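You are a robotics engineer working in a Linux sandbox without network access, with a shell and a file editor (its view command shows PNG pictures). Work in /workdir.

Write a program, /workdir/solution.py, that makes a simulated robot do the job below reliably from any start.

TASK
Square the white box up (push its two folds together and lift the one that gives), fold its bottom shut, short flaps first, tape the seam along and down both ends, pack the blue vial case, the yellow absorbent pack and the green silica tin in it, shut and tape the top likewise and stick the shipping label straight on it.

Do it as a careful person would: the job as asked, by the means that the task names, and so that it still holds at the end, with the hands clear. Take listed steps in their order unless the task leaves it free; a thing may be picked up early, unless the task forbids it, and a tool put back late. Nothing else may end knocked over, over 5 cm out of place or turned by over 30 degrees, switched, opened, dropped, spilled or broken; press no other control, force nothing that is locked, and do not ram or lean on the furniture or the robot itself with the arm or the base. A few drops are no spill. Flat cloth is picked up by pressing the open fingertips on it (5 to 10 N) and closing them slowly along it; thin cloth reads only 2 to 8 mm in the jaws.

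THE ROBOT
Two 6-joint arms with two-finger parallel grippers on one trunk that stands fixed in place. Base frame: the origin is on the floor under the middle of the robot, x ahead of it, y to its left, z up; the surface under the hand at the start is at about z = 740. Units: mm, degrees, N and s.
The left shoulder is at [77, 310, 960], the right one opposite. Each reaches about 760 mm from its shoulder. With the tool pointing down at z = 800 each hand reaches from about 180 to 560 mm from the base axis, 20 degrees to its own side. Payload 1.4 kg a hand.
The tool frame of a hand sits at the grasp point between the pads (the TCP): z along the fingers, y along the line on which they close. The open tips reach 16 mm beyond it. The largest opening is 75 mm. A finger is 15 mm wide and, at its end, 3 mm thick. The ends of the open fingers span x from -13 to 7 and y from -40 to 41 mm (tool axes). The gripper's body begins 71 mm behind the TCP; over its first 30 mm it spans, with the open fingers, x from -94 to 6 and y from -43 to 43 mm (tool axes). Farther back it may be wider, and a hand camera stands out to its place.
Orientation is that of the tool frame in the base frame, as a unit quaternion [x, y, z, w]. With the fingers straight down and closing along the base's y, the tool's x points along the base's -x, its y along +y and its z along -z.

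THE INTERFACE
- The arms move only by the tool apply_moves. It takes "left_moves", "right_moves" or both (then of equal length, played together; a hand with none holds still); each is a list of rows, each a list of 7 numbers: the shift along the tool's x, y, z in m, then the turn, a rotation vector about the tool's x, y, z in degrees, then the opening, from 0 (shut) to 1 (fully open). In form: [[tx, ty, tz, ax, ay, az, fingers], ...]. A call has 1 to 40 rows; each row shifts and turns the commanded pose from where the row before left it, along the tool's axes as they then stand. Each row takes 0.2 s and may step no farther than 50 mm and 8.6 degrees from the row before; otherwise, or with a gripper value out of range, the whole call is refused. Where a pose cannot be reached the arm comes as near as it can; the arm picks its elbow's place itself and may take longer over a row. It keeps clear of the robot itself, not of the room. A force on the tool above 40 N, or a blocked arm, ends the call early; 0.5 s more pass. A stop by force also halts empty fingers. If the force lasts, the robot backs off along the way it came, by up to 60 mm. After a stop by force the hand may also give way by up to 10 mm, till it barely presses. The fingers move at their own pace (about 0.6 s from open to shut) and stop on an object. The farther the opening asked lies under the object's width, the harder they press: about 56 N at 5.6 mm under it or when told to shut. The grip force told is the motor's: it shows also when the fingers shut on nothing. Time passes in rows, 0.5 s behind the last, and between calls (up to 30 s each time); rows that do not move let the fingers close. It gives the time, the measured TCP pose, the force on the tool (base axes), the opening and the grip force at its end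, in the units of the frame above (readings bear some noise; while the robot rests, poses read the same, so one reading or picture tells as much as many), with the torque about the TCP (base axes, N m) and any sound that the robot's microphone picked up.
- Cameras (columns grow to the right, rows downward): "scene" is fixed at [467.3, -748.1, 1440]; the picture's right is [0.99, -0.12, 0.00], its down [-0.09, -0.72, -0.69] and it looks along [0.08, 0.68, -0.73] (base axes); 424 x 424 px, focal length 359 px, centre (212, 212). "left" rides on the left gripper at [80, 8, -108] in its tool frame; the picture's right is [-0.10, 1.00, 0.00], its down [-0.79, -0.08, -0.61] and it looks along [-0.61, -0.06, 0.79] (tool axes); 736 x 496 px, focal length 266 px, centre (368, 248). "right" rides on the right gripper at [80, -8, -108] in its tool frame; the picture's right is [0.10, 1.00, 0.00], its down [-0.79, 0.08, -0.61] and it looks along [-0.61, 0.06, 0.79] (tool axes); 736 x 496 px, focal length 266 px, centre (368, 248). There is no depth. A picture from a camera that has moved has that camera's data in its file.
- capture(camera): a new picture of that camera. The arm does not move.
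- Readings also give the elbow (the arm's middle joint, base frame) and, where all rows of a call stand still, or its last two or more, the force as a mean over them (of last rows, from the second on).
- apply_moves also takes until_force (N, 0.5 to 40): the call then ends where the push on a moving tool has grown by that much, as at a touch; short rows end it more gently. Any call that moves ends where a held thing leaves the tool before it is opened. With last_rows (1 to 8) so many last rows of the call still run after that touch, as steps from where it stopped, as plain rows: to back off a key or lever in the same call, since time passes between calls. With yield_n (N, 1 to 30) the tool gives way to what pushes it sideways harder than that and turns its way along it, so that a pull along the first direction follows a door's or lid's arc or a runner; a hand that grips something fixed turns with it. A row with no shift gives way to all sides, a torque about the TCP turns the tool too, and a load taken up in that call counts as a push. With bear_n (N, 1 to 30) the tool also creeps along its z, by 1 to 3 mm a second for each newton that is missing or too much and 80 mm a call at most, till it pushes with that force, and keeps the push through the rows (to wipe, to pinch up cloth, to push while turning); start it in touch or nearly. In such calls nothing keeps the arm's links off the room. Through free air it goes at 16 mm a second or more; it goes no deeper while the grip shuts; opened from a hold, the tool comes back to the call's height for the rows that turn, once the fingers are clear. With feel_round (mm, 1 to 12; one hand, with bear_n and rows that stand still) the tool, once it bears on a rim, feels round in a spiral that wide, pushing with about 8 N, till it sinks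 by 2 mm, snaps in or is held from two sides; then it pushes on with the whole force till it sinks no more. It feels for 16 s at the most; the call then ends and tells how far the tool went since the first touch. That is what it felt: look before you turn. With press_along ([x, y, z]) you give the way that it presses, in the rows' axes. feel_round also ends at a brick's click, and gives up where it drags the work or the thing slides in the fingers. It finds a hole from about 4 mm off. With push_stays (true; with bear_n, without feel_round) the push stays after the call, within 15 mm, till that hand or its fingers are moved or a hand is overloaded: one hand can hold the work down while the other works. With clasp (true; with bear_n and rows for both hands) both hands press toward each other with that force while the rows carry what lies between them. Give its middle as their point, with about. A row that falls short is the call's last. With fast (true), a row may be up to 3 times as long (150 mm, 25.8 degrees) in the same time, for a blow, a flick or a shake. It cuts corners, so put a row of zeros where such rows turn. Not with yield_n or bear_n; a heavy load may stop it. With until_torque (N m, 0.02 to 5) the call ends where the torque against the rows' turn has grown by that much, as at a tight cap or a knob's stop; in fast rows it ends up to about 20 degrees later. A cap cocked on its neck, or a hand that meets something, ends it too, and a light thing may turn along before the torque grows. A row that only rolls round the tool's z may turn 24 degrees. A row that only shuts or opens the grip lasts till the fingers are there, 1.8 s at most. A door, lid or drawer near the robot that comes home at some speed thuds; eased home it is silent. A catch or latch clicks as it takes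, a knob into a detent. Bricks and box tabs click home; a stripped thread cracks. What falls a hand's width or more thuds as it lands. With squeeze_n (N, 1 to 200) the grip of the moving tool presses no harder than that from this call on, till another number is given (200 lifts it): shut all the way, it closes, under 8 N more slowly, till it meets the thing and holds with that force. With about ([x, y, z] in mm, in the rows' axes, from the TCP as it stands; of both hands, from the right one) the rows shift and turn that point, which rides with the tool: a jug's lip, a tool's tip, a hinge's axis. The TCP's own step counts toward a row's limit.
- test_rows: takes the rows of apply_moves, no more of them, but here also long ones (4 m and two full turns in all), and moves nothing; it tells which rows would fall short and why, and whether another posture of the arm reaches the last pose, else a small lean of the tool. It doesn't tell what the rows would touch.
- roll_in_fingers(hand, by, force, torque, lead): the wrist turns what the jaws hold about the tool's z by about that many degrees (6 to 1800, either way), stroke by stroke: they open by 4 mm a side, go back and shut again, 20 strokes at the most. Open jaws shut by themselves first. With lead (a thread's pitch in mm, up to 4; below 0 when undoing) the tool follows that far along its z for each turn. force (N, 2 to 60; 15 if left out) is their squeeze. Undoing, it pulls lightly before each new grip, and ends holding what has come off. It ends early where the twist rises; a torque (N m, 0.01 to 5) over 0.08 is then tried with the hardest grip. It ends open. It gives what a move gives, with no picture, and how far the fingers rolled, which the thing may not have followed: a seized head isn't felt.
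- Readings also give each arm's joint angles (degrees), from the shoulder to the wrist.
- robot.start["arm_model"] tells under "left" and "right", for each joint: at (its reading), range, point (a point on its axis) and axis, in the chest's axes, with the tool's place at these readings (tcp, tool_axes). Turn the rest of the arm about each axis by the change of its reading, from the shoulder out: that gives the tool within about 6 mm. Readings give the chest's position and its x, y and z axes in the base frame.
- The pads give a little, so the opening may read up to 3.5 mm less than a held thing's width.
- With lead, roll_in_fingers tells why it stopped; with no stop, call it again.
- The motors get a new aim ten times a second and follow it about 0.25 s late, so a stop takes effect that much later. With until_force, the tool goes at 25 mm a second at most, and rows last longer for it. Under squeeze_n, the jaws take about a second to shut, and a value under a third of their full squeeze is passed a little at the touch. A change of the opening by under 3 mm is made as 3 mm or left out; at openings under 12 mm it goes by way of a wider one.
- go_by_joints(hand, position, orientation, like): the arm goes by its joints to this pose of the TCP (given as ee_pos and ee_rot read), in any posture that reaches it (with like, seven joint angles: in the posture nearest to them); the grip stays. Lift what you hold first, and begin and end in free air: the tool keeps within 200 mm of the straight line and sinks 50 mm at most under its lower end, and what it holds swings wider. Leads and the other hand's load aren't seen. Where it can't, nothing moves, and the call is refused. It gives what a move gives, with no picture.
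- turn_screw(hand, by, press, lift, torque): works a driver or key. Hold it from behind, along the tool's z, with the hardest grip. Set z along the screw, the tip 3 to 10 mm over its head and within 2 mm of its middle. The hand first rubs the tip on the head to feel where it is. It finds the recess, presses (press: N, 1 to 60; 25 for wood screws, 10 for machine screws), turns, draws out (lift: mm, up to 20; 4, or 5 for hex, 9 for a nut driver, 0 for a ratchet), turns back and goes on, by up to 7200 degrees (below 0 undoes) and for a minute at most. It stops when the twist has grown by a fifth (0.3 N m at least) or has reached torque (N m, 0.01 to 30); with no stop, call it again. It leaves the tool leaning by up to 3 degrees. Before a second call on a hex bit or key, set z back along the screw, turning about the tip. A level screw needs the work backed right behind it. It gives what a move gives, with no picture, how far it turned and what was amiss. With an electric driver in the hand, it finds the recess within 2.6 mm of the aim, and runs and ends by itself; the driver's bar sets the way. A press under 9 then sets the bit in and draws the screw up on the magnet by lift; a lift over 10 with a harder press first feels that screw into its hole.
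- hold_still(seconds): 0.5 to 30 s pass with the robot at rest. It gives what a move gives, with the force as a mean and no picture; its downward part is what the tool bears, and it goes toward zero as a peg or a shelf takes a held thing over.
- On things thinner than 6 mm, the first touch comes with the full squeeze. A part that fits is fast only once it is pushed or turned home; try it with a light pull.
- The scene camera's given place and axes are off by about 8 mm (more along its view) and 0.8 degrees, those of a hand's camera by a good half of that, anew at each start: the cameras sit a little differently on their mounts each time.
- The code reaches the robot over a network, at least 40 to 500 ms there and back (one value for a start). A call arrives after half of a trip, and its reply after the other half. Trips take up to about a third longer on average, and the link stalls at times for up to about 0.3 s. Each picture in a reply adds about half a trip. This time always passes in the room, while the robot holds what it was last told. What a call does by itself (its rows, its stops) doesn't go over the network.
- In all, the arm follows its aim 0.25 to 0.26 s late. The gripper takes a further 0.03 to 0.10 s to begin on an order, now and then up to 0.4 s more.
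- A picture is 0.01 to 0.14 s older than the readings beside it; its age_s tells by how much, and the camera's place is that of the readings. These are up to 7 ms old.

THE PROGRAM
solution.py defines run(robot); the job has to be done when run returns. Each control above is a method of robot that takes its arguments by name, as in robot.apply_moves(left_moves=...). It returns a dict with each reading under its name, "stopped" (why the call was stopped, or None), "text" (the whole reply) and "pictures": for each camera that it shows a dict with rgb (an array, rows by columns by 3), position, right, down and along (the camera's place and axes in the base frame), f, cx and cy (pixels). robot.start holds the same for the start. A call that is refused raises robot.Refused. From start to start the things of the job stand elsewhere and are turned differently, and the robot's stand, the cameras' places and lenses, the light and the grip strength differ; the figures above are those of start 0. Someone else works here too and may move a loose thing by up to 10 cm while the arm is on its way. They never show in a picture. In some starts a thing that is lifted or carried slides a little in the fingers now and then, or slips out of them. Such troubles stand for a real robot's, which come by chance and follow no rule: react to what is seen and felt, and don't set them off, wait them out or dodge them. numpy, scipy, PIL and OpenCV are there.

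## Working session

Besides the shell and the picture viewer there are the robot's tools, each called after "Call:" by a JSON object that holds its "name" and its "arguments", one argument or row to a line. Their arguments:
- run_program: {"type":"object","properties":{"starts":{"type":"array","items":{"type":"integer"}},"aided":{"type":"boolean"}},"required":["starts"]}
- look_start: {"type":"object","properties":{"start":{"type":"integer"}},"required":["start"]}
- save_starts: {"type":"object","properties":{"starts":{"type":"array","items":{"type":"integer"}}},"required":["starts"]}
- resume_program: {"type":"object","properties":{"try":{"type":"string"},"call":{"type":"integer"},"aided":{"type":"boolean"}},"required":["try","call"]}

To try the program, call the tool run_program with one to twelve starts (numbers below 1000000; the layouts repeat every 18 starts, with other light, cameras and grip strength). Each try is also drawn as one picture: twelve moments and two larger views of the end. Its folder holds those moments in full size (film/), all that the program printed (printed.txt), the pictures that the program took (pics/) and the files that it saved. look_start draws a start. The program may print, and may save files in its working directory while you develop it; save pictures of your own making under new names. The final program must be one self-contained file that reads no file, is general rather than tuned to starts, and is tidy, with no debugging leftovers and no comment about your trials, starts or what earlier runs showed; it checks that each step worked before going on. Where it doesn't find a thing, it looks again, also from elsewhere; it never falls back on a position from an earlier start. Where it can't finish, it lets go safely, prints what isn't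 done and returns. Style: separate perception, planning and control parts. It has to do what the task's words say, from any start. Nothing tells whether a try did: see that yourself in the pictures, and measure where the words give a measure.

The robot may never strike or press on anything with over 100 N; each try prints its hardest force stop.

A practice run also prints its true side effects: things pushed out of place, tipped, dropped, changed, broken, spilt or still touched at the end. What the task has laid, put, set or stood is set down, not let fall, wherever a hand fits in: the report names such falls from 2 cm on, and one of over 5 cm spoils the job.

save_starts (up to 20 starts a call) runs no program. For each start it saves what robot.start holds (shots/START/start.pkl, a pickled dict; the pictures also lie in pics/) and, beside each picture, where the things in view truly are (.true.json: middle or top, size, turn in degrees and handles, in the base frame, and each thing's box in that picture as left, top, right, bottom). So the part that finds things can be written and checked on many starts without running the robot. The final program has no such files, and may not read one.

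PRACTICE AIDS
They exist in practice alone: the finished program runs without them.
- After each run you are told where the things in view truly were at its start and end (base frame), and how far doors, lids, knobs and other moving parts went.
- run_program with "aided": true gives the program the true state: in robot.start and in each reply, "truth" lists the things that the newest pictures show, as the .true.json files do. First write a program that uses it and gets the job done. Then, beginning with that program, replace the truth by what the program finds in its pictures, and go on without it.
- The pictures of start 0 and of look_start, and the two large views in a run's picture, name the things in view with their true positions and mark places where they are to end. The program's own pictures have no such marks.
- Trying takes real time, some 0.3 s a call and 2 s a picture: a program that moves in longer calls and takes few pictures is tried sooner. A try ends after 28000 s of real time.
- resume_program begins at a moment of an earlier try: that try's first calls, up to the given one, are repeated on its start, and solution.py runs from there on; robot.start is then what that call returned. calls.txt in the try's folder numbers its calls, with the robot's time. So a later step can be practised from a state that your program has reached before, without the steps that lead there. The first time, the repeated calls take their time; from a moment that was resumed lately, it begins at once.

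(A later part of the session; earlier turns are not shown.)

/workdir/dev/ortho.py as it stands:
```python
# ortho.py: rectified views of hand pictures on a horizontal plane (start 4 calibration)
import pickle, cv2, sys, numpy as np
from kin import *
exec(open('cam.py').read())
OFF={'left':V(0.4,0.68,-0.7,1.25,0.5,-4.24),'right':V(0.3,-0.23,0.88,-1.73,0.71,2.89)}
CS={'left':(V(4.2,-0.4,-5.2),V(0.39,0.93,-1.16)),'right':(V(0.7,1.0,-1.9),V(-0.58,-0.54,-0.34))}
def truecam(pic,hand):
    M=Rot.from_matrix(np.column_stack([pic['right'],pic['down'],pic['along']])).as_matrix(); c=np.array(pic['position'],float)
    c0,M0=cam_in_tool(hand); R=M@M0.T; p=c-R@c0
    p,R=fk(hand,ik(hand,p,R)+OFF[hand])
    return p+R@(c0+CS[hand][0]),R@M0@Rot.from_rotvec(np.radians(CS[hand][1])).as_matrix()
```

```bash
cd /workdir; cat dev/gunortho.py | head -20; ls v runs/015_start4 runs/016_start4 runs/017_start4 | tr '\n' ' '; for r in 015 016 017; do echo; sed -n '/^def run/,$p' runs/${r}_start4/solution.py; done
```

```text
from ortho import *
S=0.3
ims=[]
for f,z in (('003_start4/gun2',795),('004_start4/g4',795),('004_start4/g5',795),('004_start4/g7',795),('004_start4/g7',784),('004_start4/g4',784)):
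    p=pickle.load(open(f'../runs/{f}.pkl','rb')); c,M=truecam(p,'right')
    us=np.arange(-170,170,0.5); vs=np.arange(80,-80,-0.5)
    P=np.stack(np.broadcast_arrays(us[None,:],vs[:,None],0),-1).reshape(-1,3)@Rz(10).T+V(529,-446,z)
    u=project(P,c,M).reshape(len(vs),len(us),2).astype(np.float32)-0.5
    im=cv2.remap(p['rgb'][:,:,::-1],u[...,0],u[...,1],cv2.INTER_CUBIC)
    for a in range(-150,151,50): cv2.line(im,(int((a+170)*2),0),(int((a+170)*2),319),(255,255,0),1)
    for a in range(-50,51,50): cv2.line(im,(0,int((80-a)*2)),(679,int((80-a)*2)),(255,255,0),1)
    cv2.putText(im,f'{f} z={z} cam {c.round()}',(4,14),0,0.45,(0,255,255),1)
    ims.append(im)
cv2.imwrite('../v/a.png',np.vstack([np.hstack(ims[i:i+2]) for i in (0,2,4)]))
runs/015_start4: calls.txt film film.png pics printed.txt s01.pkl s01.png s02.pkl s02.png s03.pkl s03.png s04.pkl s04.png s05.pkl s05.png s06.pkl s06.png solution.py state.st  runs/016_start4: calls.txt film film.png pics printed.txt s01.pkl s01.png s02.pkl s02.png s03.pkl s03.png s04.pkl s04.png solution.py state.st  runs/017_start4: calls.txt film film.png laid.st pics printed.txt s01.pkl s01.png s02.pkl s02.png s03.pkl s03.png s04.pkl s04.png s05.pkl s05.png s06.pkl s06.png s07.pkl s07.png solution.py state.st  v: a.png b.png scenes0.png scenes1.png 
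def run(robot):
    b=Bot(robot); up=V(0,0,1)
    G=gripof(20,0); p,R=at(G,V(529,-446,769),Rz(10))
    b.goq(right=(p-R[:,2]*70,R,0.7))
    b.move(right=(p,R,0.7),step=15,tag='down')
    b.move(right=[(p,R,0.0)]*2,tag='shut'); b.look()
    print(b.last['right_gripper_force'],robot.hold_still(seconds=0.5)['right_force'])
    b.move(right=(p+up*50,R,0),step=8,tag='lift'); b.look()
    o=robot.hold_still(seconds=1); print(o['right_force'],o['right_ft_torque'])
    b.move(right=(p+up*40,R,0),step=8,tag='lower'); b.look()
    o=robot.hold_still(seconds=1); print(o['right_force'],o['right_ft_torque'])
    b.move(right=(*at(G,V(500,-450,810),Rz(60),ROLL),0),step=15,turn=4,tag='turn'); b.look()
    p,R=at(G,V(500,-450,769),Rz(60),ROLL)
    b.move(right=(p,R,0),step=5,tag='set'); b.look()
    b.move(right=[(p,R,0.7),(p-R[:,2]*90,R,0.7)],step=20); T=b.look()
    b.save()

def run(robot):
    b=Bot(robot); b.restore('015_start4/state'); up=V(0,0,1); b.verbose=False
    G=gripof(15,1,-48); p,R=at(G,V(490,-487,769),Rz(60))
    b.move(right=(V(400,-520,900),None,0.7))
    b.goq(right=(p-R[:,2]*100,R,0.7))
    b.move(right=(p,R,0.7),step=15,tag='down')
    b.move(right=[(p,R,0.0)]*2,tag='shut')
    b.pay['right']=(4.0,G[1].T@(V(25,0,0)-G[0]))
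    b.move(right=(p+V(-30,0,120),R,0),step=12,tag='lift'); b.look()
    sa=120; s=Rz(sa)@V(1,0,0); c=V(560,-230,765)
    b.move(right=(p+V(-60,50,250),R,0),step=20,tag='lift')
    b.goq(right=(*at(G,c+up*60,gunR(sa,30),ROLLER),0)); b.show('over'); b.look()
    b.move(right=(*at(G,c+up*10,gunR(sa,30),ROLLER),0),step=10); b.show('over'); b.look()
    b.goq(left=(*lookat('left',c+s*30,230,-30,35),1.0)); b.look('',cam='left')
    b.save()

def run(robot):
    b=Bot(robot); b.restore('015_start4/state'); up=V(0,0,1); b.verbose=False
    G=gripof(15,1,-48); p,R=at(G,V(490,-487,769),Rz(60))
    b.move(right=(V(400,-520,900),None,0.7))
    b.goq(right=(p-R[:,2]*100,R,0.7))
    b.move(right=(p,R,0.7),step=15,tag='down')
    b.move(right=[(p,R,0.0)]*2,tag='shut')
    b.pay['right']=(4.0,G[1].T@(V(25,0,0)-G[0]))
    b.move(right=(p+V(-30,0,120),R,0),step=12,tag='lift')
    sa=120; s=Rz(sa)@V(1,0,0); c=V(560,-230,765)
    b.move(right=(p+V(-60,70,250),Ry(-20)@R,0),step=20,tag='lift')
    b.goq(right=(*at(G,c+up*60,gunR(sa,30),ROLLER),0)); b.show('over'); b.look()
    RL=tilt(-45,30,-45)
    b.goq(left=(V(430,65,800),RL,0))
    b.move(left=(V(430,65,764),RL,0),step=4); b.move(left=(None,None,0,V(0,0,-12)))
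    b.move(right=(*at(G,c+up*10,gunR(sa,30),ROLLER),0),step=10); b.show('over'); b.look()
    b.save()
    g=lambda d,dz=0,lean=30,F=Z3:(*at(G,c+s*d+up*dz,gunR(sa,lean),ROLLER),0,wrench(F,at(G,Z3,gunR(sa,lean),ROLLER)[0]*-1))
    b.verbose=True
    b.move(right=g(0),step=3,tag='touch')
    b.move(right=g(0,F=-6*up),tag='press'); b.look()
    for d in (20,50,100,130):
        b.move(right=g(d,F=-6*up),step=6,tag=f'd{d}'); b.look()
    b.save('laid')
```

```bash
cd /workdir/dev; python3 gunortho.py
```

```text
(no output)
```

View /workdir/v/a.png

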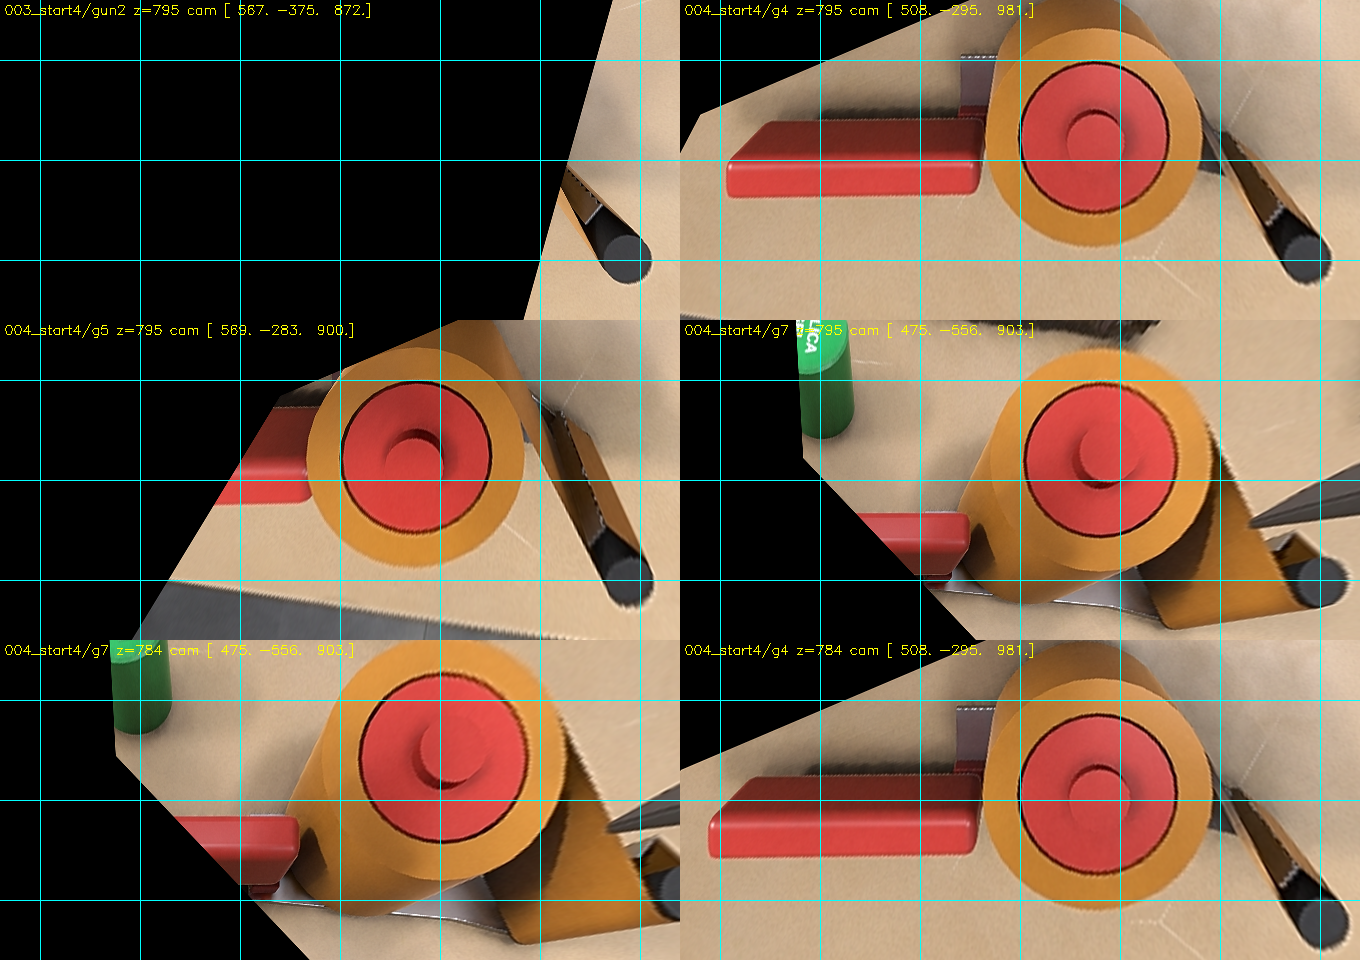

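```bash
cd /workdir/dev; ls -la; cat mk; cat kin.py; cat lib0.py
```

```text
total 644
drwxr-xr-x 2 agent agent   4096 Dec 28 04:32 .
drwxr-xr-x 9 agent agent   4096 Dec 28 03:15 ..
-rw-r--r-- 1 agent agent   2074 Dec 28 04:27 boxlib.py
-rw-r--r-- 1 agent agent   1703 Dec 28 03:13 calba.py
-rw-r--r-- 1 agent agent   1180 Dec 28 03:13 calba2.py
-rw-r--r-- 1 agent agent   1982 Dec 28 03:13 calba3.py
-rw-r--r-- 1 agent agent   2885 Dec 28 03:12 calfit.py
-rw-r--r-- 1 agent agent   4354 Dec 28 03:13 calfree.pkl
-rw-r--r-- 1 agent agent 479357 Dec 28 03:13 calmatch.pkl
-rw-r--r-- 1 agent agent  29975 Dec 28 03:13 calposes.pkl
-rw-r--r-- 1 agent agent    522 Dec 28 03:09 cam.py
-rw-r--r-- 1 agent agent    946 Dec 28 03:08 camerr.py
-rw-r--r-- 1 agent agent    522 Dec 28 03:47 crop.py
-rw-r--r-- 1 agent agent   1647 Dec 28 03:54 dry.py
-rw-r--r-- 1 agent agent    983 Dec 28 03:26 e1.py
-rw-r--r-- 1 agent agent   1161 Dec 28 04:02 e2.py
-rw-r--r-- 1 agent agent    938 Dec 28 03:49 e3.py
-rw-r--r-- 1 agent agent   1265 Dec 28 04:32 e4.py
-rw-r--r-- 1 agent agent    870 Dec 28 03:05 fitkin.py
-rw-r--r-- 1 agent agent   3144 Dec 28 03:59 geo.py
-rw-r--r-- 1 agent agent   1305 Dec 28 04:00 gunlib.py
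-rw-r--r-- 1 agent agent    925 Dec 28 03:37 gunortho.py
-rw-r--r-- 1 agent agent   2312 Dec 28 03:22 kin.py
-rwxr-xr-x 1 agent agent     60 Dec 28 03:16 last
-rw-r--r-- 1 agent agent   7338 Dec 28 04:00 lib0.py
-rw-r--r-- 1 agent agent    775 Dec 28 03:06 m.py
-rwxr-xr-x 1 agent agent    138 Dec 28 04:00 mk
-rw-r--r-- 1 agent agent    684 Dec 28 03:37 ortho.py
-rw-r--r-- 1 agent agent    574 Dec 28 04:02 rel.py
-rw-r--r-- 1 agent agent   1247 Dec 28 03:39 search1.py
-rw-r--r-- 1 agent agent    898 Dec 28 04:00 search2.py
-rw-r--r-- 1 agent agent    473 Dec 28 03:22 stiff.py
-rw-r--r-- 1 agent agent    446 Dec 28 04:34 t.py
-rw-r--r-- 1 agent agent   1323 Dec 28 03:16 top.py
-rw-r--r-- 1 agent agent   1001 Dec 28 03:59 view.py
#!/bin/sh
cd /workdir/dev; cat kin.py cam.py geo.py view.py gunlib.py lib0.py "$@" > ../solution.py; python3 -m py_compile ../solution.py
import numpy as np
from scipy.spatial.transform import Rotation as Rot
def Rx(a):
    c,s=np.cos(np.radians(a)),np.sin(np.radians(a)); return np.array([[1,0,0],[0,c,-s],[0,s,c]])
def Ry(a):
    c,s=np.cos(np.radians(a)),np.sin(np.radians(a)); return np.array([[c,0,s],[0,1,0],[-s,0,c]])
def Rz(a):
    c,s=np.cos(np.radians(a)),np.sin(np.radians(a)); return np.array([[c,-s,0],[s,c,0],[0,0,1]])
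def V(*a): return np.array(a,float)
def unit(v): v=np.asarray(v,float); return v/np.linalg.norm(v)
SIDE={'left':1.0,'right':-1.0}
LO=V(-148,-88,2,-88,-88,-118); HI=V(148,118,175,88,88,118)
TOOL=V(44,0,166.3)
def canon(hand,j):
    s=-SIDE[hand]
    return V(s*j[0],j[1],j[3],j[4],s*(j[5]-90),s*j[6])
def uncanon(hand,q):
    s=-SIDE[hand]
    return [s*q[0],q[1],0.0,q[2],q[3],s*q[4]+90,s*q[5]]
def chain(hand,q):
    p=V(60,300*SIDE[hand],960); R=Rz(q[0]); F=[(p,R)]
    for d,r in ((V(20,0,0),Ry(q[1])),(V(0,0,264),Ry(q[2])),(V(-60,0,245),Ry(q[3])),(V(0,0,74),Rx(q[4])),(V(0,0,0),Rz(q[5])),(TOOL,np.eye(3))):
        p=p+R@d; R=R@r; F.append((p,R))
    return F
def fk(hand,q): return chain(hand,q)[-1]
def ik(hand,p,R):
    w=p-R@TOOL-V(60,300*SIDE[hand],960)
    a=np.degrees(np.arctan2(w[1],w[0]))
    L=Rz(-a)@R; z=L[:,2]
    phi=-np.degrees(np.arcsin(np.clip(z[1],-1,1))); th=np.degrees(np.arctan2(z[0],z[2]))
    if th<-60: th+=360
    r=np.hypot(w[0],w[1])-20-74*np.sin(np.radians(th)); h=w[2]-74*np.cos(np.radians(th))
    l1,l2=264.0,np.hypot(60,245); off=np.degrees(np.arctan2(60,245))
    c=(r*r+h*h-l1*l1-l2*l2)/(2*l1*l2)
    if abs(c)>1: return None
    e=np.degrees(np.arccos(c))
    q2=np.degrees(np.arctan2(r,h)-np.arctan2(l2*np.sin(np.radians(e)),l1+l2*c))
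    q4=e+off
    M=(Ry(th)@Rx(phi)).T@L
    return V(a,q2,q4,th-q2-q4,phi,np.degrees(np.arctan2(M[1,0],M[0,0])))
def margin(hand,p,R):
    q=ik(hand,p,R)
    if q is None: return -99
    m=np.minimum(q-LO,HI-q); m[2]=min(m[2],q[2]-20)
    return m.min()
def frame(z,x):
    z=unit(z); x=np.asarray(x,float); x=unit(x-z*(x@z)); return np.column_stack([x,np.cross(z,x),z])
DOWN=frame((0,0,-1),(-1,0,0))
def jac(hand,q,point=None):
    F=chain(hand,q); pt=F[-1][0] if point is None else point
    A=np.array([F[j][1][:,a] for j,a in enumerate((2,1,1,1,0,2))])
    return np.vstack([np.cross(A,(pt-np.array([f[0] for f in F[:6]]))/1000).T,A.T])
import pickle, cv2
np.set_printoptions(precision=1,suppress=True,linewidth=200)
OFF={'left':V(0.4,0.68,-0.7,1.25,0.5,-4.24),'right':V(0.3,-0.23,0.88,-1.73,0.71,2.89)}
KP=V(320,320,320,15,14.5,11)
Z3=np.zeros(3); Z6=np.zeros(6)
def tilt(az,t,yaw=0):
    """tool pointing down with the camera toward azimuth yaw+180, then tipped by t so that it points toward azimuth az"""
    return Rz(az)@Ry(-t)@Rz(-az)@Rz(yaw)@DOWN
def wrench(F,r=Z3):
    F=np.asarray(F,float); return np.r_[F,np.cross(np.asarray(r)/1000,F)]
WORLD4={'table':block((900,0,690),(1110,1400,100)),'case':block((490,277,759),(85,50,38),Rz(91)),'pack':block((490,149,755),(90,52,30),Rz(-100)),'tin':block((400,-365,758),(48,48,36)),
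 'feeder':block((620,240,778),(160,120,76)),'gun':block((529,-446,769),(307,125,58),Rz(10)),'leaflet':block((790,-150,870),(10,420,280),Ry(20))}
class Bot:
    def __init__(s,robot):
        s.r=robot; s.last=robot.start; s.n=0; s.verbose=True; s.cmd={}; s.aim={}; s.load={}; s.pay={h:(0,Z3) for h in SIDE}; s.world=dict(WORLD4); s.gun=None; s.warn=6
        if 'left_ee_pos' not in s.last: s.last=robot.hold_still(seconds=0.5)
        s.sync()
        s.grip={h:(min(1.0,s.last[h+'_grip_width']/75) if s.last[h+'_gripper_force']<3 else 0.0) for h in SIDE}
    def sync(s,hands=SIDE):
        for h in hands: s.cmd[h]=s.pose(h); s.aim[h]=s.raw(h); s.load[h]=Z6
    def raw(s,h):
        return np.array(s.last[h+'_ee_pos'],float),Rot.from_quat(s.last[h+'_ee_rot']).as_matrix()
    def q(s,h): return ik(h,*s.raw(h))+OFF[h]
    def pose(s,h): return fk(h,s.q(h))
    def felt(s,h):
        e=np.radians(ik(h,*s.aim[h])-ik(h,*s.raw(h))); W=V(1/1.2,1/1.2,1/1.2,1/.1,1/.1,1/.08)
        J=jac(h,s.q(h),s.pose(h)[0]+s.pose(h)[1]@V(0,0,14))[:3]
        return np.linalg.lstsq(J.T*W[:,None],KP*e*W,rcond=None)[0]
    def toraw(s,h,p,R,w=Z6):
        q=ik(h,p,R)
        if q is None: raise ValueError(f'{h} unreachable {p}')
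        w=w+wrench(V(0,0,s.pay[h][0]),R@s.pay[h][1])
        q=q-OFF[h]+np.degrees(jac(h,q).T@w/KP)
        if ((q<LO).any() or (q>HI).any()) : raise ValueError(f'LIMIT {h} {q} at {p}')
        return fk(h,q)
    def show(s,tag,hands=SIDE,force=True):
        o=f"{tag} t={s.last['clock']}"+(f" STOP {s.last['stopped'][:110]}" if s.last['stopped'] else '')
        extra=[f'{k}: {v}' for k,v in s.last.items() if not k.startswith(('left','right','chest','clock','text','pictures','stopped','truth','arm_model'))]
        for h in hands:
            p,R=s.pose(h); cp,cR=s.cmd[h]
            o+=f" | {h[0]} p={p} dp={p-cp} push={s.felt(h)} w={s.last[h+'_grip_width']}"
        if force or s.last['stopped']: print(o.replace('  ',' ').replace('[ ','['),*extra)
    def move(s,left=None,right=None,step=40,turn=7,tag='',**kw):
        W={h:w for h,w in (('left',left),('right',right)) if w is not None}
        W={h:([w] if isinstance(w,tuple) else w) for h,w in W.items()}
        rows={h:[] for h in W}; track={h:[] for h in W}; cur={h:s.cmd[h] for h in W}; prev={h:s.aim[h] for h in W}
        for k in range(max(len(w) for w in W.values())):
            n=1; seg={}
            for h,w in W.items():
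                p,R,g,*f=w[min(k,len(w)-1)]; p0,R0=cur[h]
                p=p0 if p is None else np.asarray(p,float); R=R0 if R is None else R
                f=Z6 if not f else (wrench(f[0],R@V(0,0,14)) if len(f[0])==3 else f[0])
                rv=Rot.from_matrix(R0.T@R).as_rotvec(); seg[h]=(p0,R0,p,rv,g,s.load[h],f)
                n=max(n,int(np.ceil(np.linalg.norm(p-p0)/step)),int(np.ceil(np.degrees(np.linalg.norm(rv))/turn)),int(np.ceil(np.linalg.norm((f-s.load[h])[:3])/3)))
                cur[h]=(p,R); s.load[h]=f
            for h,(p0,R0,p,rv,g,f0,f) in seg.items():
                if g is not None: s.grip[h]=g
                for i in range(1,n+1):
                    a,A=prev[h]; c,C=prev[h]=s.toraw(h,p0+(p-p0)*i/n,R0@Rot.from_rotvec(rv*i/n).as_matrix(),f0+(f-f0)*i/n)
                    track[h].append((p0+(p-p0)*i/n,R0@Rot.from_rotvec(rv*i/n).as_matrix(),s.grip[h]))
                    rows[h].append([*map(float,A.T@(c-a)/1000),*map(float,np.degrees(Rot.from_matrix(A.T@C).as_rotvec())),float(s.grip[h])])
        N=len(next(iter(rows.values())))
        if hasattr(s.r,'P'): s.check(track,N,tag)
        for a in range(0,N,40):
            s.last=s.r.apply_moves(**{h+'_moves':r[a:a+40] for h,r in rows.items()},**kw)
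            if s.last['stopped']: break
        s.cmd.update(cur); s.aim.update(prev); s.show(tag,W,s.verbose)
        if s.last['stopped']: s.sync(W)
        return s.last
    def check(s,track,N,tag):
        import sys; worst={}
        for i in range(N):
            S={}
            for h in SIDE:
                p,R,g=track[h][i] if h in track else (*s.cmd[h],s.grip[h]); S[h]=arm_shape(h,ik(h,p,R),g)
                if h=='right' and s.gun is not None:
                    Rg=R@s.gun[1].T; S[h]=tuple(np.concatenate(x) for x in zip(S[h],gun_shape(p-Rg@s.gun[0],Rg)))
            for h in track:
                P,r,k=S[h]
                for n,B in s.world.items():
                    d=gap(P,r,B)+np.where((k==0)|(k==8),50 if n[:4] in('fron','back','left','righ') else 6,0); j=d.argmin(); worst[h[0],n]=min(worst.get((h[0],n),(99,)),(round(d[j]),int(k[j]),i))
            d,a,b=between(S['left'],S['right']); worst['l','r']=min(worst.get(('l','r'),(99,)),(round(d-10),int(a),int(b),i))
        bad={f'{a}-{b}':v for (a,b),v in worst.items() if v[0]<s.warn}; s.shapes=list(S.values())
        if bad: print('line',sys._getframe(2).f_lineno-RUN0 if sys._getframe(2).f_code.co_name=='run' else sys._getframe(3).f_lineno-RUN0,tag,f'N={N}',bad,file=sys.stderr)
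    def draw(s,name='a'):
        if hasattr(s.r,'P'): draw(s.shapes,s.world,name)
    def goq(s,**tg):
        Q={h:(ik(h,*s.cmd[h]),ik(h,t[0],t[1]) if len(t)==3 else t[0],t[-1]) for h,t in tg.items()}
        n=int(max(np.abs(b-a).max() for a,b,g in Q.values())/5)+1
        return s.move(**{h:[(*fk(h,a+(b-a)*(i+1)/n),g) for i in range(n)] for h,(a,b,g) in Q.items()},tag='goq')
    def save(s,name='state'):
        pickle.dump((s.cmd,s.aim,s.load,s.grip,s.pay),open(name+'.st','wb')); print('SAVED',name,s.last['clock'])
    def restore(s,path):
        s.cmd,s.aim,s.load,s.grip,*r=pickle.load(open('/workdir/runs/'+path+'.st','rb'))
        if r: s.pay=r[0]
    def snap(s,cam,name=None):
        o=s.r.capture(camera=cam); p=o['pictures'][cam]; s.truth=o.get('truth')
        if name:
            p['q']={h:canon(h,s.last[h+'_joint angles']) for h in SIDE}; p['truth']=s.truth
            pickle.dump(p,open(name+'.pkl','wb')); cv2.imwrite(name+'.png',p['rgb'][:,:,::-1])
        return p
    def look(s,tag='',cam='scene'):
        s.n+=1; s.snap(cam,f's{s.n:02d}{tag}'); T=s.truth or []
        if isinstance(T,dict): T=T['things']
        o=[]
        for t in T:
            n=t['name']
            if n in('white box','red tape gun'): o.append(f"{n.split()[-1]} {t['centre']} yaw {t['yaw']} tilt {t['tilt']};")
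            elif 'now' in t and ('wall' in n or abs(t['now'])>=1): o.append(f"{''.join(w[0] for w in n.split()[2:])}={t['now']:.0f}"+(f"{t['centre']}" if 'back wall' in n else ''))
            elif 'tape' in n: o.append(str(t))
        print(f'   [{s.n}{tag}]',' '.join(sorted(o)).replace('.0',''))
        return {t['name']:t for t in T}
import sys as _s; RUN0=_s._getframe().f_lineno
```

```bash
cd /workdir/dev; cat geo.py; cat gunlib.py; cat boxlib.py; cat e4.py; cat dry.py; cat cam.py
```

```text
from scipy.spatial import cKDTree
def _line(a,b,step=9):
    a,b=np.asarray(a,float),np.asarray(b,float); return np.linspace(a,b,int(np.linalg.norm(b-a)/step)+2)
def _finger():
    rings=[V((-12,0,16),(6,0,16),(6,3,16),(-12,3,16)),V((-33,0,-19),(6,0,-19),(6,10,-19),(-30,8,-19)),V((-55,0,-45),(6,0,-45),(6,19,-45),(-50,17,-45)),V((-94,0,-68),(6,0,-68),(6,27,-68),(-94,27,-68))]
    P=[]
    for a,b in zip(rings,rings[1:]):
        for t in np.linspace(0,1,4):
            r=a+(b-a)*t; P+=[_line(r[i],r[(i+1)%4],14) for i in range(4)]
    return np.unique(np.vstack(P).round(1),axis=0)
FINGER=_finger()
PALM=np.array([(x,y,z) for x in np.linspace(-88,0,7) for y in np.linspace(-39,39,6) for z in (-77,-95)])
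def arm_shape(hand,q,opening):
    """spheres that fill the arm: centres, radii and part numbers (0 tips, 1 fingers, 2 palm, 3 camera, 4 wrist, 5 arm)"""
    F=chain(hand,q); p,R=F[-1]; s=SIDE[hand]; f=FINGER+V(0,opening*37.5,0); f=np.vstack([f,f*V(1,-1,1)])
    parts=[(f[f[:,2]>-3],0,0),(f[f[:,2]<=-3],0,1),(PALM,7,2),(_line((-10,0,-112),(80,8*s,-108)),6,3),(V((82,8*s,-110)),17,3),(_line((-44,0,-125),(-44,0,-166),14),35,4)]
    parts=[(p+P@R.T,r,k) for P,r,k in parts]
    (sh,_),(el,Re),(wp,Rp),(wy,Ry_)=F[1],F[2],F[3],F[4]
    parts+=[(_line(wy-Ry_[:,0]*45,wy+Ry_[:,0]*20,20),36,4),(_line(wp,wy,25),36,4),(_line(wp-Rp[:,1]*20,wp+Rp[:,1]*20,20),38,5),(_line(el+Re@V(-60,0,30),wp,25),36,5),(_line(sh,el,30),48,5)]
    return np.vstack([P for P,r,k in parts]),np.concatenate([np.full(len(P),float(r)) for P,r,k in parts]),np.concatenate([np.full(len(P),k) for P,r,k in parts])
def block(c,size,R=np.eye(3)): return np.asarray(c,float),np.asarray(size,float)/2,R
def gap(P,r,B):
    d=np.abs((P-B[0])@B[2])-B[1]
    return np.linalg.norm(np.maximum(d,0),axis=1)+np.minimum(d.max(1),0)-r
def between(A,B):
    d=np.linalg.norm(A[0][:,None]-B[0][None],axis=2)-A[1][:,None]-B[1][None]; i,j=np.unravel_index(d.argmin(),d.shape); return d[i,j],A[2][i],B[2][j]
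GUNPTS=[(_line((-145,-18,0),(-28,-18,0),12),15),(np.array([(38.5+40*np.cos(a),10+40*np.sin(a),w) for a in np.arange(0,6.28,0.35) for w in (-15,0,13)]),15),(_line((143.5,-50,-17),(143.5,-50,15)),12),(_line((127,-25,-22),(127,-25,20)),5),(_line((70,-20,-25),(135,-45,-25)),6)]
def gun_shape(o,R):
    return o+np.vstack([P for P,r in GUNPTS])@R.T,np.concatenate([np.full(len(P),float(r)) for P,r in GUNPTS]),np.concatenate([np.full(len(P),6+k) for k,(P,r) in enumerate(GUNPTS)])
def carton(c,R,a=90,bottom=(0,0),top=(0,0)):
    """blocks of a box whose frame has x along its length, y across and z from bottom to top; flap angles are (short, long)"""
    out={}; d=V(-np.cos(np.radians(a)),np.sin(np.radians(a)),0); e=V(1,0,0)
    for name,mid,along,half,h,k in (('front',-d*75,e,110,51,1),('back',d*75,-e,110,51,1),('right',e*110,d,75,47,0),('left',-e*110,-d,75,47,0)):
        n=np.cross(V(0,0,1),along); M=np.column_stack([along,n,V(0,0,1)])
        out[name]=block(c+R@mid,(2*half,4,2*h),R@M)
        for end,s,ang in (('b',-1,bottom[k]),('t',1,top[k])):
            M2=M@Rx(-s*ang); out[name+end]=block(c+R@(mid+V(0,0,s*h)+M2[:,2]*s*37.5),(2*half-6,4,75),R@M2)
    return out
Z3=np.zeros(3)
ROLLER=V(143.5,-50,0); ROLL=V(38.5,10,0)
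def gripof(tau,flip,u=-62,w=-8):
    z=V(np.sin(np.radians(tau)),0,-np.cos(np.radians(tau))); x=V(-1,0,0)*(-1 if flip else 1)
    return V(u,-18,w),frame(z,x)
def gunR(sa,g):
    s=V(np.cos(np.radians(sa)),np.sin(np.radians(sa)),0); up=V(0,0,1)
    u=-up*np.cos(np.radians(g))-s*np.sin(np.radians(g)); v=-s*np.cos(np.radians(g))+up*np.sin(np.radians(g))
    return np.column_stack([u,v,np.cross(u,v)])
def at(G,o,R,pt=Z3):
    o=o-R@pt; return o+R@G[0],R@G[1]
def lookat(hand,target,dist,az,el,roll=0):
    d=Rz(az)@V(np.cos(np.radians(el)),0,-np.sin(np.radians(el)))
    c0,M0=cam_in_tool(hand); ray=M0@unit(V(0,-0.45,1))
    best=None
    for r in range(-180,180,10):
        A=frame(d,(0,0,-1))@Rz(r); B=frame(ray,(1,0,0)); R=A@B.T; p=target-d*dist-R@c0
        m=min(margin(hand,p,R),15)-abs(r-roll)*0.01
        if best is None or m>best[0]: best=(m,p,R)
    if best[0]<0: print('lookat margin',best[0])
    return best[1:]
def clasp(hand,c,yaw,psi,beta,half=113):
    s=SIDE[hand]; n=V(0,-s,0); fin=Ry(psi)@V(0,0,1); z=n*np.cos(np.radians(beta))-fin*np.sin(np.radians(beta))
    R=Rz(yaw)@frame(z,-fin); tip=V(6 if beta>0 else -12,0,16)
    return c-Rz(yaw)@n*half-R@tip,R
LYING=np.column_stack([(0,-1,0),(0,0,1),(-1,0,0)])@np.diag([1,1,1.0])
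def things(b):
    T=b.truth or []
    if isinstance(T,dict): T=T['things']
    return {t['name']:t for t in T}
def boxpose(T):
    """centre, frame (x along length to the right wall, y across front to back, z bottom to top), angle"""
    Pr,Pb,Pl=(V(*T['white box %s wall'%n]['pivot']) for n in ('right','back','left'))
    e=unit(Pb-Pl); d=unit(Pb-Pr); z=unit(np.cross(e,d))
    return (Pr+Pl)/2,e,d,-z
def clasp2(hand,c,yaw,psi,beta,half):
    s=SIDE[hand]; n=V(0,-s,0); fin=Ry(psi)@V(0,0,1); z=n*np.cos(np.radians(beta))-fin*np.sin(np.radians(beta))
    R=Rz(yaw)@frame(z,-fin)
    return c-Rz(yaw)@n*half-R@V(6,0,16),R
def tips_in_box(b):
    T=things(b)
    try: c,e,d,z=boxpose(T)
    except KeyError: return 'no box'
    M=np.column_stack([e,np.cross(z,e),z]); o=f'box c={c} e={e*100} z={z*100} '
    for h in SIDE:
        p,R=b.pose(h); w=b.last[h+'_grip_width']/2+1.5
        o+=f" {h[0]}: {(p+R@V(6,w,16)-c)@M} {(p+R@V(6,-w,16)-c)@M} F={b.felt(h)}"
    return o.replace('  ',' ').replace('[ ','[')
def on_walls(b):
    T=things(b)
    try: c,e,d,z=boxpose(T)
    except KeyError: return 'no box'
    n=np.cross(d,z); n*=np.sign(n@e); o=f"c={c} z={z*100} a={T['white box right wall']['now']}"
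    for h in SIDE:
        P,R=b.pose(h); w=V(*T[f'white box {h} wall']['centre']); M=np.column_stack([n*-SIDE[h],d,z]); o+=f" {h[0]}={(P+R@V(6,0,16)-w)@M} F={b.felt(h)@M[:,0]:.0f}"
    return o.replace('  ',' ').replace('[ ','[')
def pinch_pose(hand,c,Rb,off,depth=50,side=0):
    """Rb: box frame with x along the tube away from the hands, y left, z up when lying; off = tool pitch against the tube"""
    return c+Rb@V(-122+depth-16,SIDE[hand]*111,side),Rb@Ry(off-90)@DOWN
def set_box(b):
    T=things(b); c,e,d,z=boxpose(T); M=np.column_stack([e,np.cross(z,e),z])
    ang=lambda n:T.get('white box '+n+' flap',{}).get('now',0)
    b.world.update(carton(c,M,90,(ang('right bottom'),ang('back bottom')),(ang('right top'),ang('back top'))))
    return c,e,d,z
def no_box(b):
    for k in list(b.world):
        if k[:4] in ('fron','back','left','righ'): del b.world[k]
def run(robot):
    b=Bot(robot); b.restore('040_start4/state'); b.verbose=False
    b.look(); c,e,d,z=set_box(b); top=c+V(0,0,47)
    for k in ('leftb','rightb'): del b.world[k]
    def R(h,t=35,f=15): return frame((np.tan(np.radians(f)),-SIDE[h]*np.tan(np.radians(t)),-1),(0,SIDE[h],0))
    def at_(a,r=55,off=2,t=35):
        o={}
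        for h in SIDE:
            s=SIDE[h]; u=V(0,-s*np.sin(np.radians(a)),np.cos(np.radians(a))); n=V(0,s*np.cos(np.radians(a)),np.sin(np.radians(a)))
            o[h]=(top+V(14,s*112,0)+u*r+n*off-R(h,t)@V(-3,0,16),R(h,t),0)
        return o
    def seq(L): return {h:[l[h] for l in L] for h in SIDE}
    b.move(**{h:(b.cmd[h][0]-b.cmd[h][1][:,2]*62,Ry(-15)@b.cmd[h][1],0.5) for h in SIDE},step=10)
    b.move(**at_(0,110,35),step=15)
    b.move(**at_(0,55,25),step=15); b.look()
    b.move(**seq([at_(a,55,6) for a in range(0,46,5)])); b.look()
    b.move(**seq([at_(a,55,4) for a in range(50,91,5)])); b.look()
    b.move(**seq([at_(a,55,4) for a in range(85,40,-5)])); b.look()
    b.save('half')
    b.move(**seq([at_(a,55,4,30) for a in range(50,121,5)])); b.look()
    b.move(**seq([at_(a,55,2,25) for a in range(125,146,5)])); b.look()
    b.move(**seq([at_(a,55,4,30) for a in range(135,50,-5)])); b.look()
    b.save()
# dry.py [pkl]: runs ../solution.py against a perfect follower, to catch unreachable poses
import sys,os,pickle,runpy,numpy as np,tempfile,io,contextlib,traceback
from kin import *
pic=pickle.load(open('/workdir/runs/'+sys.argv[1]+'.pkl','rb'))
class Fake:
    class Refused(Exception): pass
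    def __init__(s):
        s.P={h:fk(h,pic['q'][h]) for h in SIDE}; s.t=0; s.start=s.rd()
    def rd(s):
        o={'clock':round(s.t,1),'stopped':None}
        for h,(p,R) in s.P.items():
            q=ik(h,p,R); q=np.zeros(6) if q is None else q
            o.update({h+'_ee_pos':p,h+'_ee_rot':Rot.from_matrix(R).as_quat(),h+'_grip_width':0,h+'_gripper_force':0,h+'_force':[0,0,0],h+'_ft_torque':[0,0,0],h+'_joint angles':uncanon(h,q)})
        return o
    def apply_moves(s,**k):
        for h in SIDE:
            for r in k.get(h+'_moves',[]):
                if np.linalg.norm(r[:3])>0.05 or np.linalg.norm(r[3:6])>8.6: print('ROW TOO LONG',h,r,file=sys.stderr)
                p,R=s.P[h]; s.P[h]=(p+R@np.array(r[:3])*1000,R@Rot.from_rotvec(np.radians(r[3:6])).as_matrix())
        s.t+=0.5+0.2*max(len(k.get(h+'_moves',[])) for h in SIDE); return s.rd()
    def hold_still(s,seconds): return s.rd()
    def capture(s,camera): return {'pictures':{camera:dict(pic)},'truth':pic['truth']}
os.chdir(tempfile.mkdtemp())
try:
    with contextlib.redirect_stdout(io.StringIO() if len(sys.argv)<3 else sys.stdout): runpy.run_path('/workdir/solution.py')['run'](Fake())
    print('dry ok')
except Exception as e:
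    print([f'{f.lineno}: {f.line}' for f in traceback.extract_tb(e.__traceback__) if f.name=='run' or 'solution' in f.filename][:2],repr(e))
def cam_in_tool(hand):
    s=SIDE[hand]
    along=unit(V(-0.61,-0.06*s,0.79)); right=V(-0.10*s,1,0); right=unit(right-along*(right@along))
    return V(80,8*s,-108),np.column_stack([right,np.cross(along,right),along])
def cam_of(hand,p,R):
    c,M=cam_in_tool(hand); return p+R@c,R@M
def project(P,c,M,f=265.8,cx=368,cy=248):
    X=(np.atleast_2d(P)-c)@M; return X[:,:2]/np.maximum(X[:,2:],1)*f+[cx,cy]
def free_px(u):
    x,y=u[:,0],u[:,1]
    return (x>8)&(x<728)&(y>8)&(y<488)&~((y>205)&(np.abs(x-368)<90+(y-205)*1.1))
```

```bash
cd /workdir; cat runs/041_start4/calls.txt | tail -8; ls runs/041_start4 runs/041_start4/film; cat runs/017_start4/solution.py | tail -40; echo ------; cat runs/015_start4/solution.py | tail -30
```

```text
85 127.4 s apply_moves
86 127.5 s capture
87 131.5 s apply_moves
88 131.6 s capture
89 133.4 s apply_moves
90 133.6 s capture
91 137.9 s apply_moves
92 138.0 s capture
runs/041_start4:
calls.txt
film
film.png
half.st
pics
printed.txt
s01.pkl
s01.png
s02.pkl
s02.png
s03.pkl
s03.png
s04.pkl
s04.png
s05.pkl
s05.png
s06.pkl
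s06.png
s07.pkl
s07.png
s08.pkl
s08.png
solution.py
state.st

runs/041_start4/film:
00_94s.png
01_99s.png
02_105s.png
03_111s.png
04_117s.png
05_119s.png
06_122s.png
07_125s.png
08_128s.png
09_134s.png
10_138s.png
11_138s.png
def gunR(sa,g):
    s=V(np.cos(np.radians(sa)),np.sin(np.radians(sa)),0); up=V(0,0,1)
    u=-up*np.cos(np.radians(g))-s*np.sin(np.radians(g)); v=-s*np.cos(np.radians(g))+up*np.sin(np.radians(g))
    return np.column_stack([u,v,np.cross(u,v)])
def at(G,o,R,pt=Z3):
    o=o-R@pt; return o+R@G[0],R@G[1]
def lookat(hand,target,dist,az,el,roll=0):
    d=Rz(az)@V(np.cos(np.radians(el)),0,-np.sin(np.radians(el)))
    c0,M0=cam_in_tool(hand); ray=M0@unit(V(0,-0.45,1))
    best=None
    for r in range(-180,180,10):
        A=frame(d,(0,0,-1))@Rz(r); B=frame(ray,(1,0,0)); R=A@B.T; p=target-d*dist-R@c0
        m=min(margin(hand,p,R),15)-abs(r-roll)*0.01
        if best is None or m>best[0]: best=(m,p,R)
    if best[0]<0: print('lookat margin',best[0])
    return best[1:]
def run(robot):
    b=Bot(robot); b.restore('015_start4/state'); up=V(0,0,1); b.verbose=False
    G=gripof(15,1,-48); p,R=at(G,V(490,-487,769),Rz(60))
    b.move(right=(V(400,-520,900),None,0.7))
    b.goq(right=(p-R[:,2]*100,R,0.7))
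    b.move(right=(p,R,0.7),step=15,tag='down')
    b.move(right=[(p,R,0.0)]*2,tag='shut')
    b.pay['right']=(4.0,G[1].T@(V(25,0,0)-G[0]))
    b.move(right=(p+V(-30,0,120),R,0),step=12,tag='lift')
    sa=120; s=Rz(sa)@V(1,0,0); c=V(560,-230,765)
    b.move(right=(p+V(-60,70,250),Ry(-20)@R,0),step=20,tag='lift')
    b.goq(right=(*at(G,c+up*60,gunR(sa,30),ROLLER),0)); b.show('over'); b.look()
    RL=tilt(-45,30,-45)
    b.goq(left=(V(430,65,800),RL,0))
    b.move(left=(V(430,65,764),RL,0),step=4); b.move(left=(None,None,0,V(0,0,-12)))
    b.move(right=(*at(G,c+up*10,gunR(sa,30),ROLLER),0),step=10); b.show('over'); b.look()
    b.save()
    g=lambda d,dz=0,lean=30,F=Z3:(*at(G,c+s*d+up*dz,gunR(sa,lean),ROLLER),0,wrench(F,at(G,Z3,gunR(sa,lean),ROLLER)[0]*-1))
    b.verbose=True
    b.move(right=g(0),step=3,tag='touch')
    b.move(right=g(0,F=-6*up),tag='press'); b.look()
    for d in (20,50,100,130):
        b.move(right=g(d,F=-6*up),step=6,tag=f'd{d}'); b.look()
    b.save('laid')
------
    u=-up*np.cos(np.radians(g))-s*np.sin(np.radians(g)); v=-s*np.cos(np.radians(g))+up*np.sin(np.radians(g))
    return np.column_stack([u,v,np.cross(u,v)])
def at(G,o,R,pt=Z3):
    o=o-R@pt; return o+R@G[0],R@G[1]
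def lookat(hand,target,dist,az,el,roll=0):
    d=Rz(az)@V(np.cos(np.radians(el)),0,-np.sin(np.radians(el)))
    c0,M0=cam_in_tool(hand); ray=M0@unit(V(0,-0.45,1))
    best=None
    for r in range(-180,180,10):
        A=frame(d,(0,0,-1))@Rz(r); B=frame(ray,(1,0,0)); R=A@B.T; p=target-d*dist-R@c0
        m=min(margin(hand,p,R),15)-abs(r-roll)*0.01
        if best is None or m>best[0]: best=(m,p,R)
    if best[0]<0: print('lookat margin',best[0])
    return best[1:]
def run(robot):
    b=Bot(robot); up=V(0,0,1)
    G=gripof(20,0); p,R=at(G,V(529,-446,769),Rz(10))
    b.goq(right=(p-R[:,2]*70,R,0.7))
    b.move(right=(p,R,0.7),step=15,tag='down')
    b.move(right=[(p,R,0.0)]*2,tag='shut'); b.look()
    print(b.last['right_gripper_force'],robot.hold_still(seconds=0.5)['right_force'])
    b.move(right=(p+up*50,R,0),step=8,tag='lift'); b.look()
    o=robot.hold_still(seconds=1); print(o['right_force'],o['right_ft_torque'])
    b.move(right=(p+up*40,R,0),step=8,tag='lower'); b.look()
    o=robot.hold_still(seconds=1); print(o['right_force'],o['right_ft_torque'])
    b.move(right=(*at(G,V(500,-450,810),Rz(60),ROLL),0),step=15,turn=4,tag='turn'); b.look()
    p,R=at(G,V(500,-450,769),Rz(60),ROLL)
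    b.move(right=(p,R,0),step=5,tag='set'); b.look()
    b.move(right=[(p,R,0.7),(p-R[:,2]*90,R,0.7)],step=20); T=b.look()
    b.save()
```

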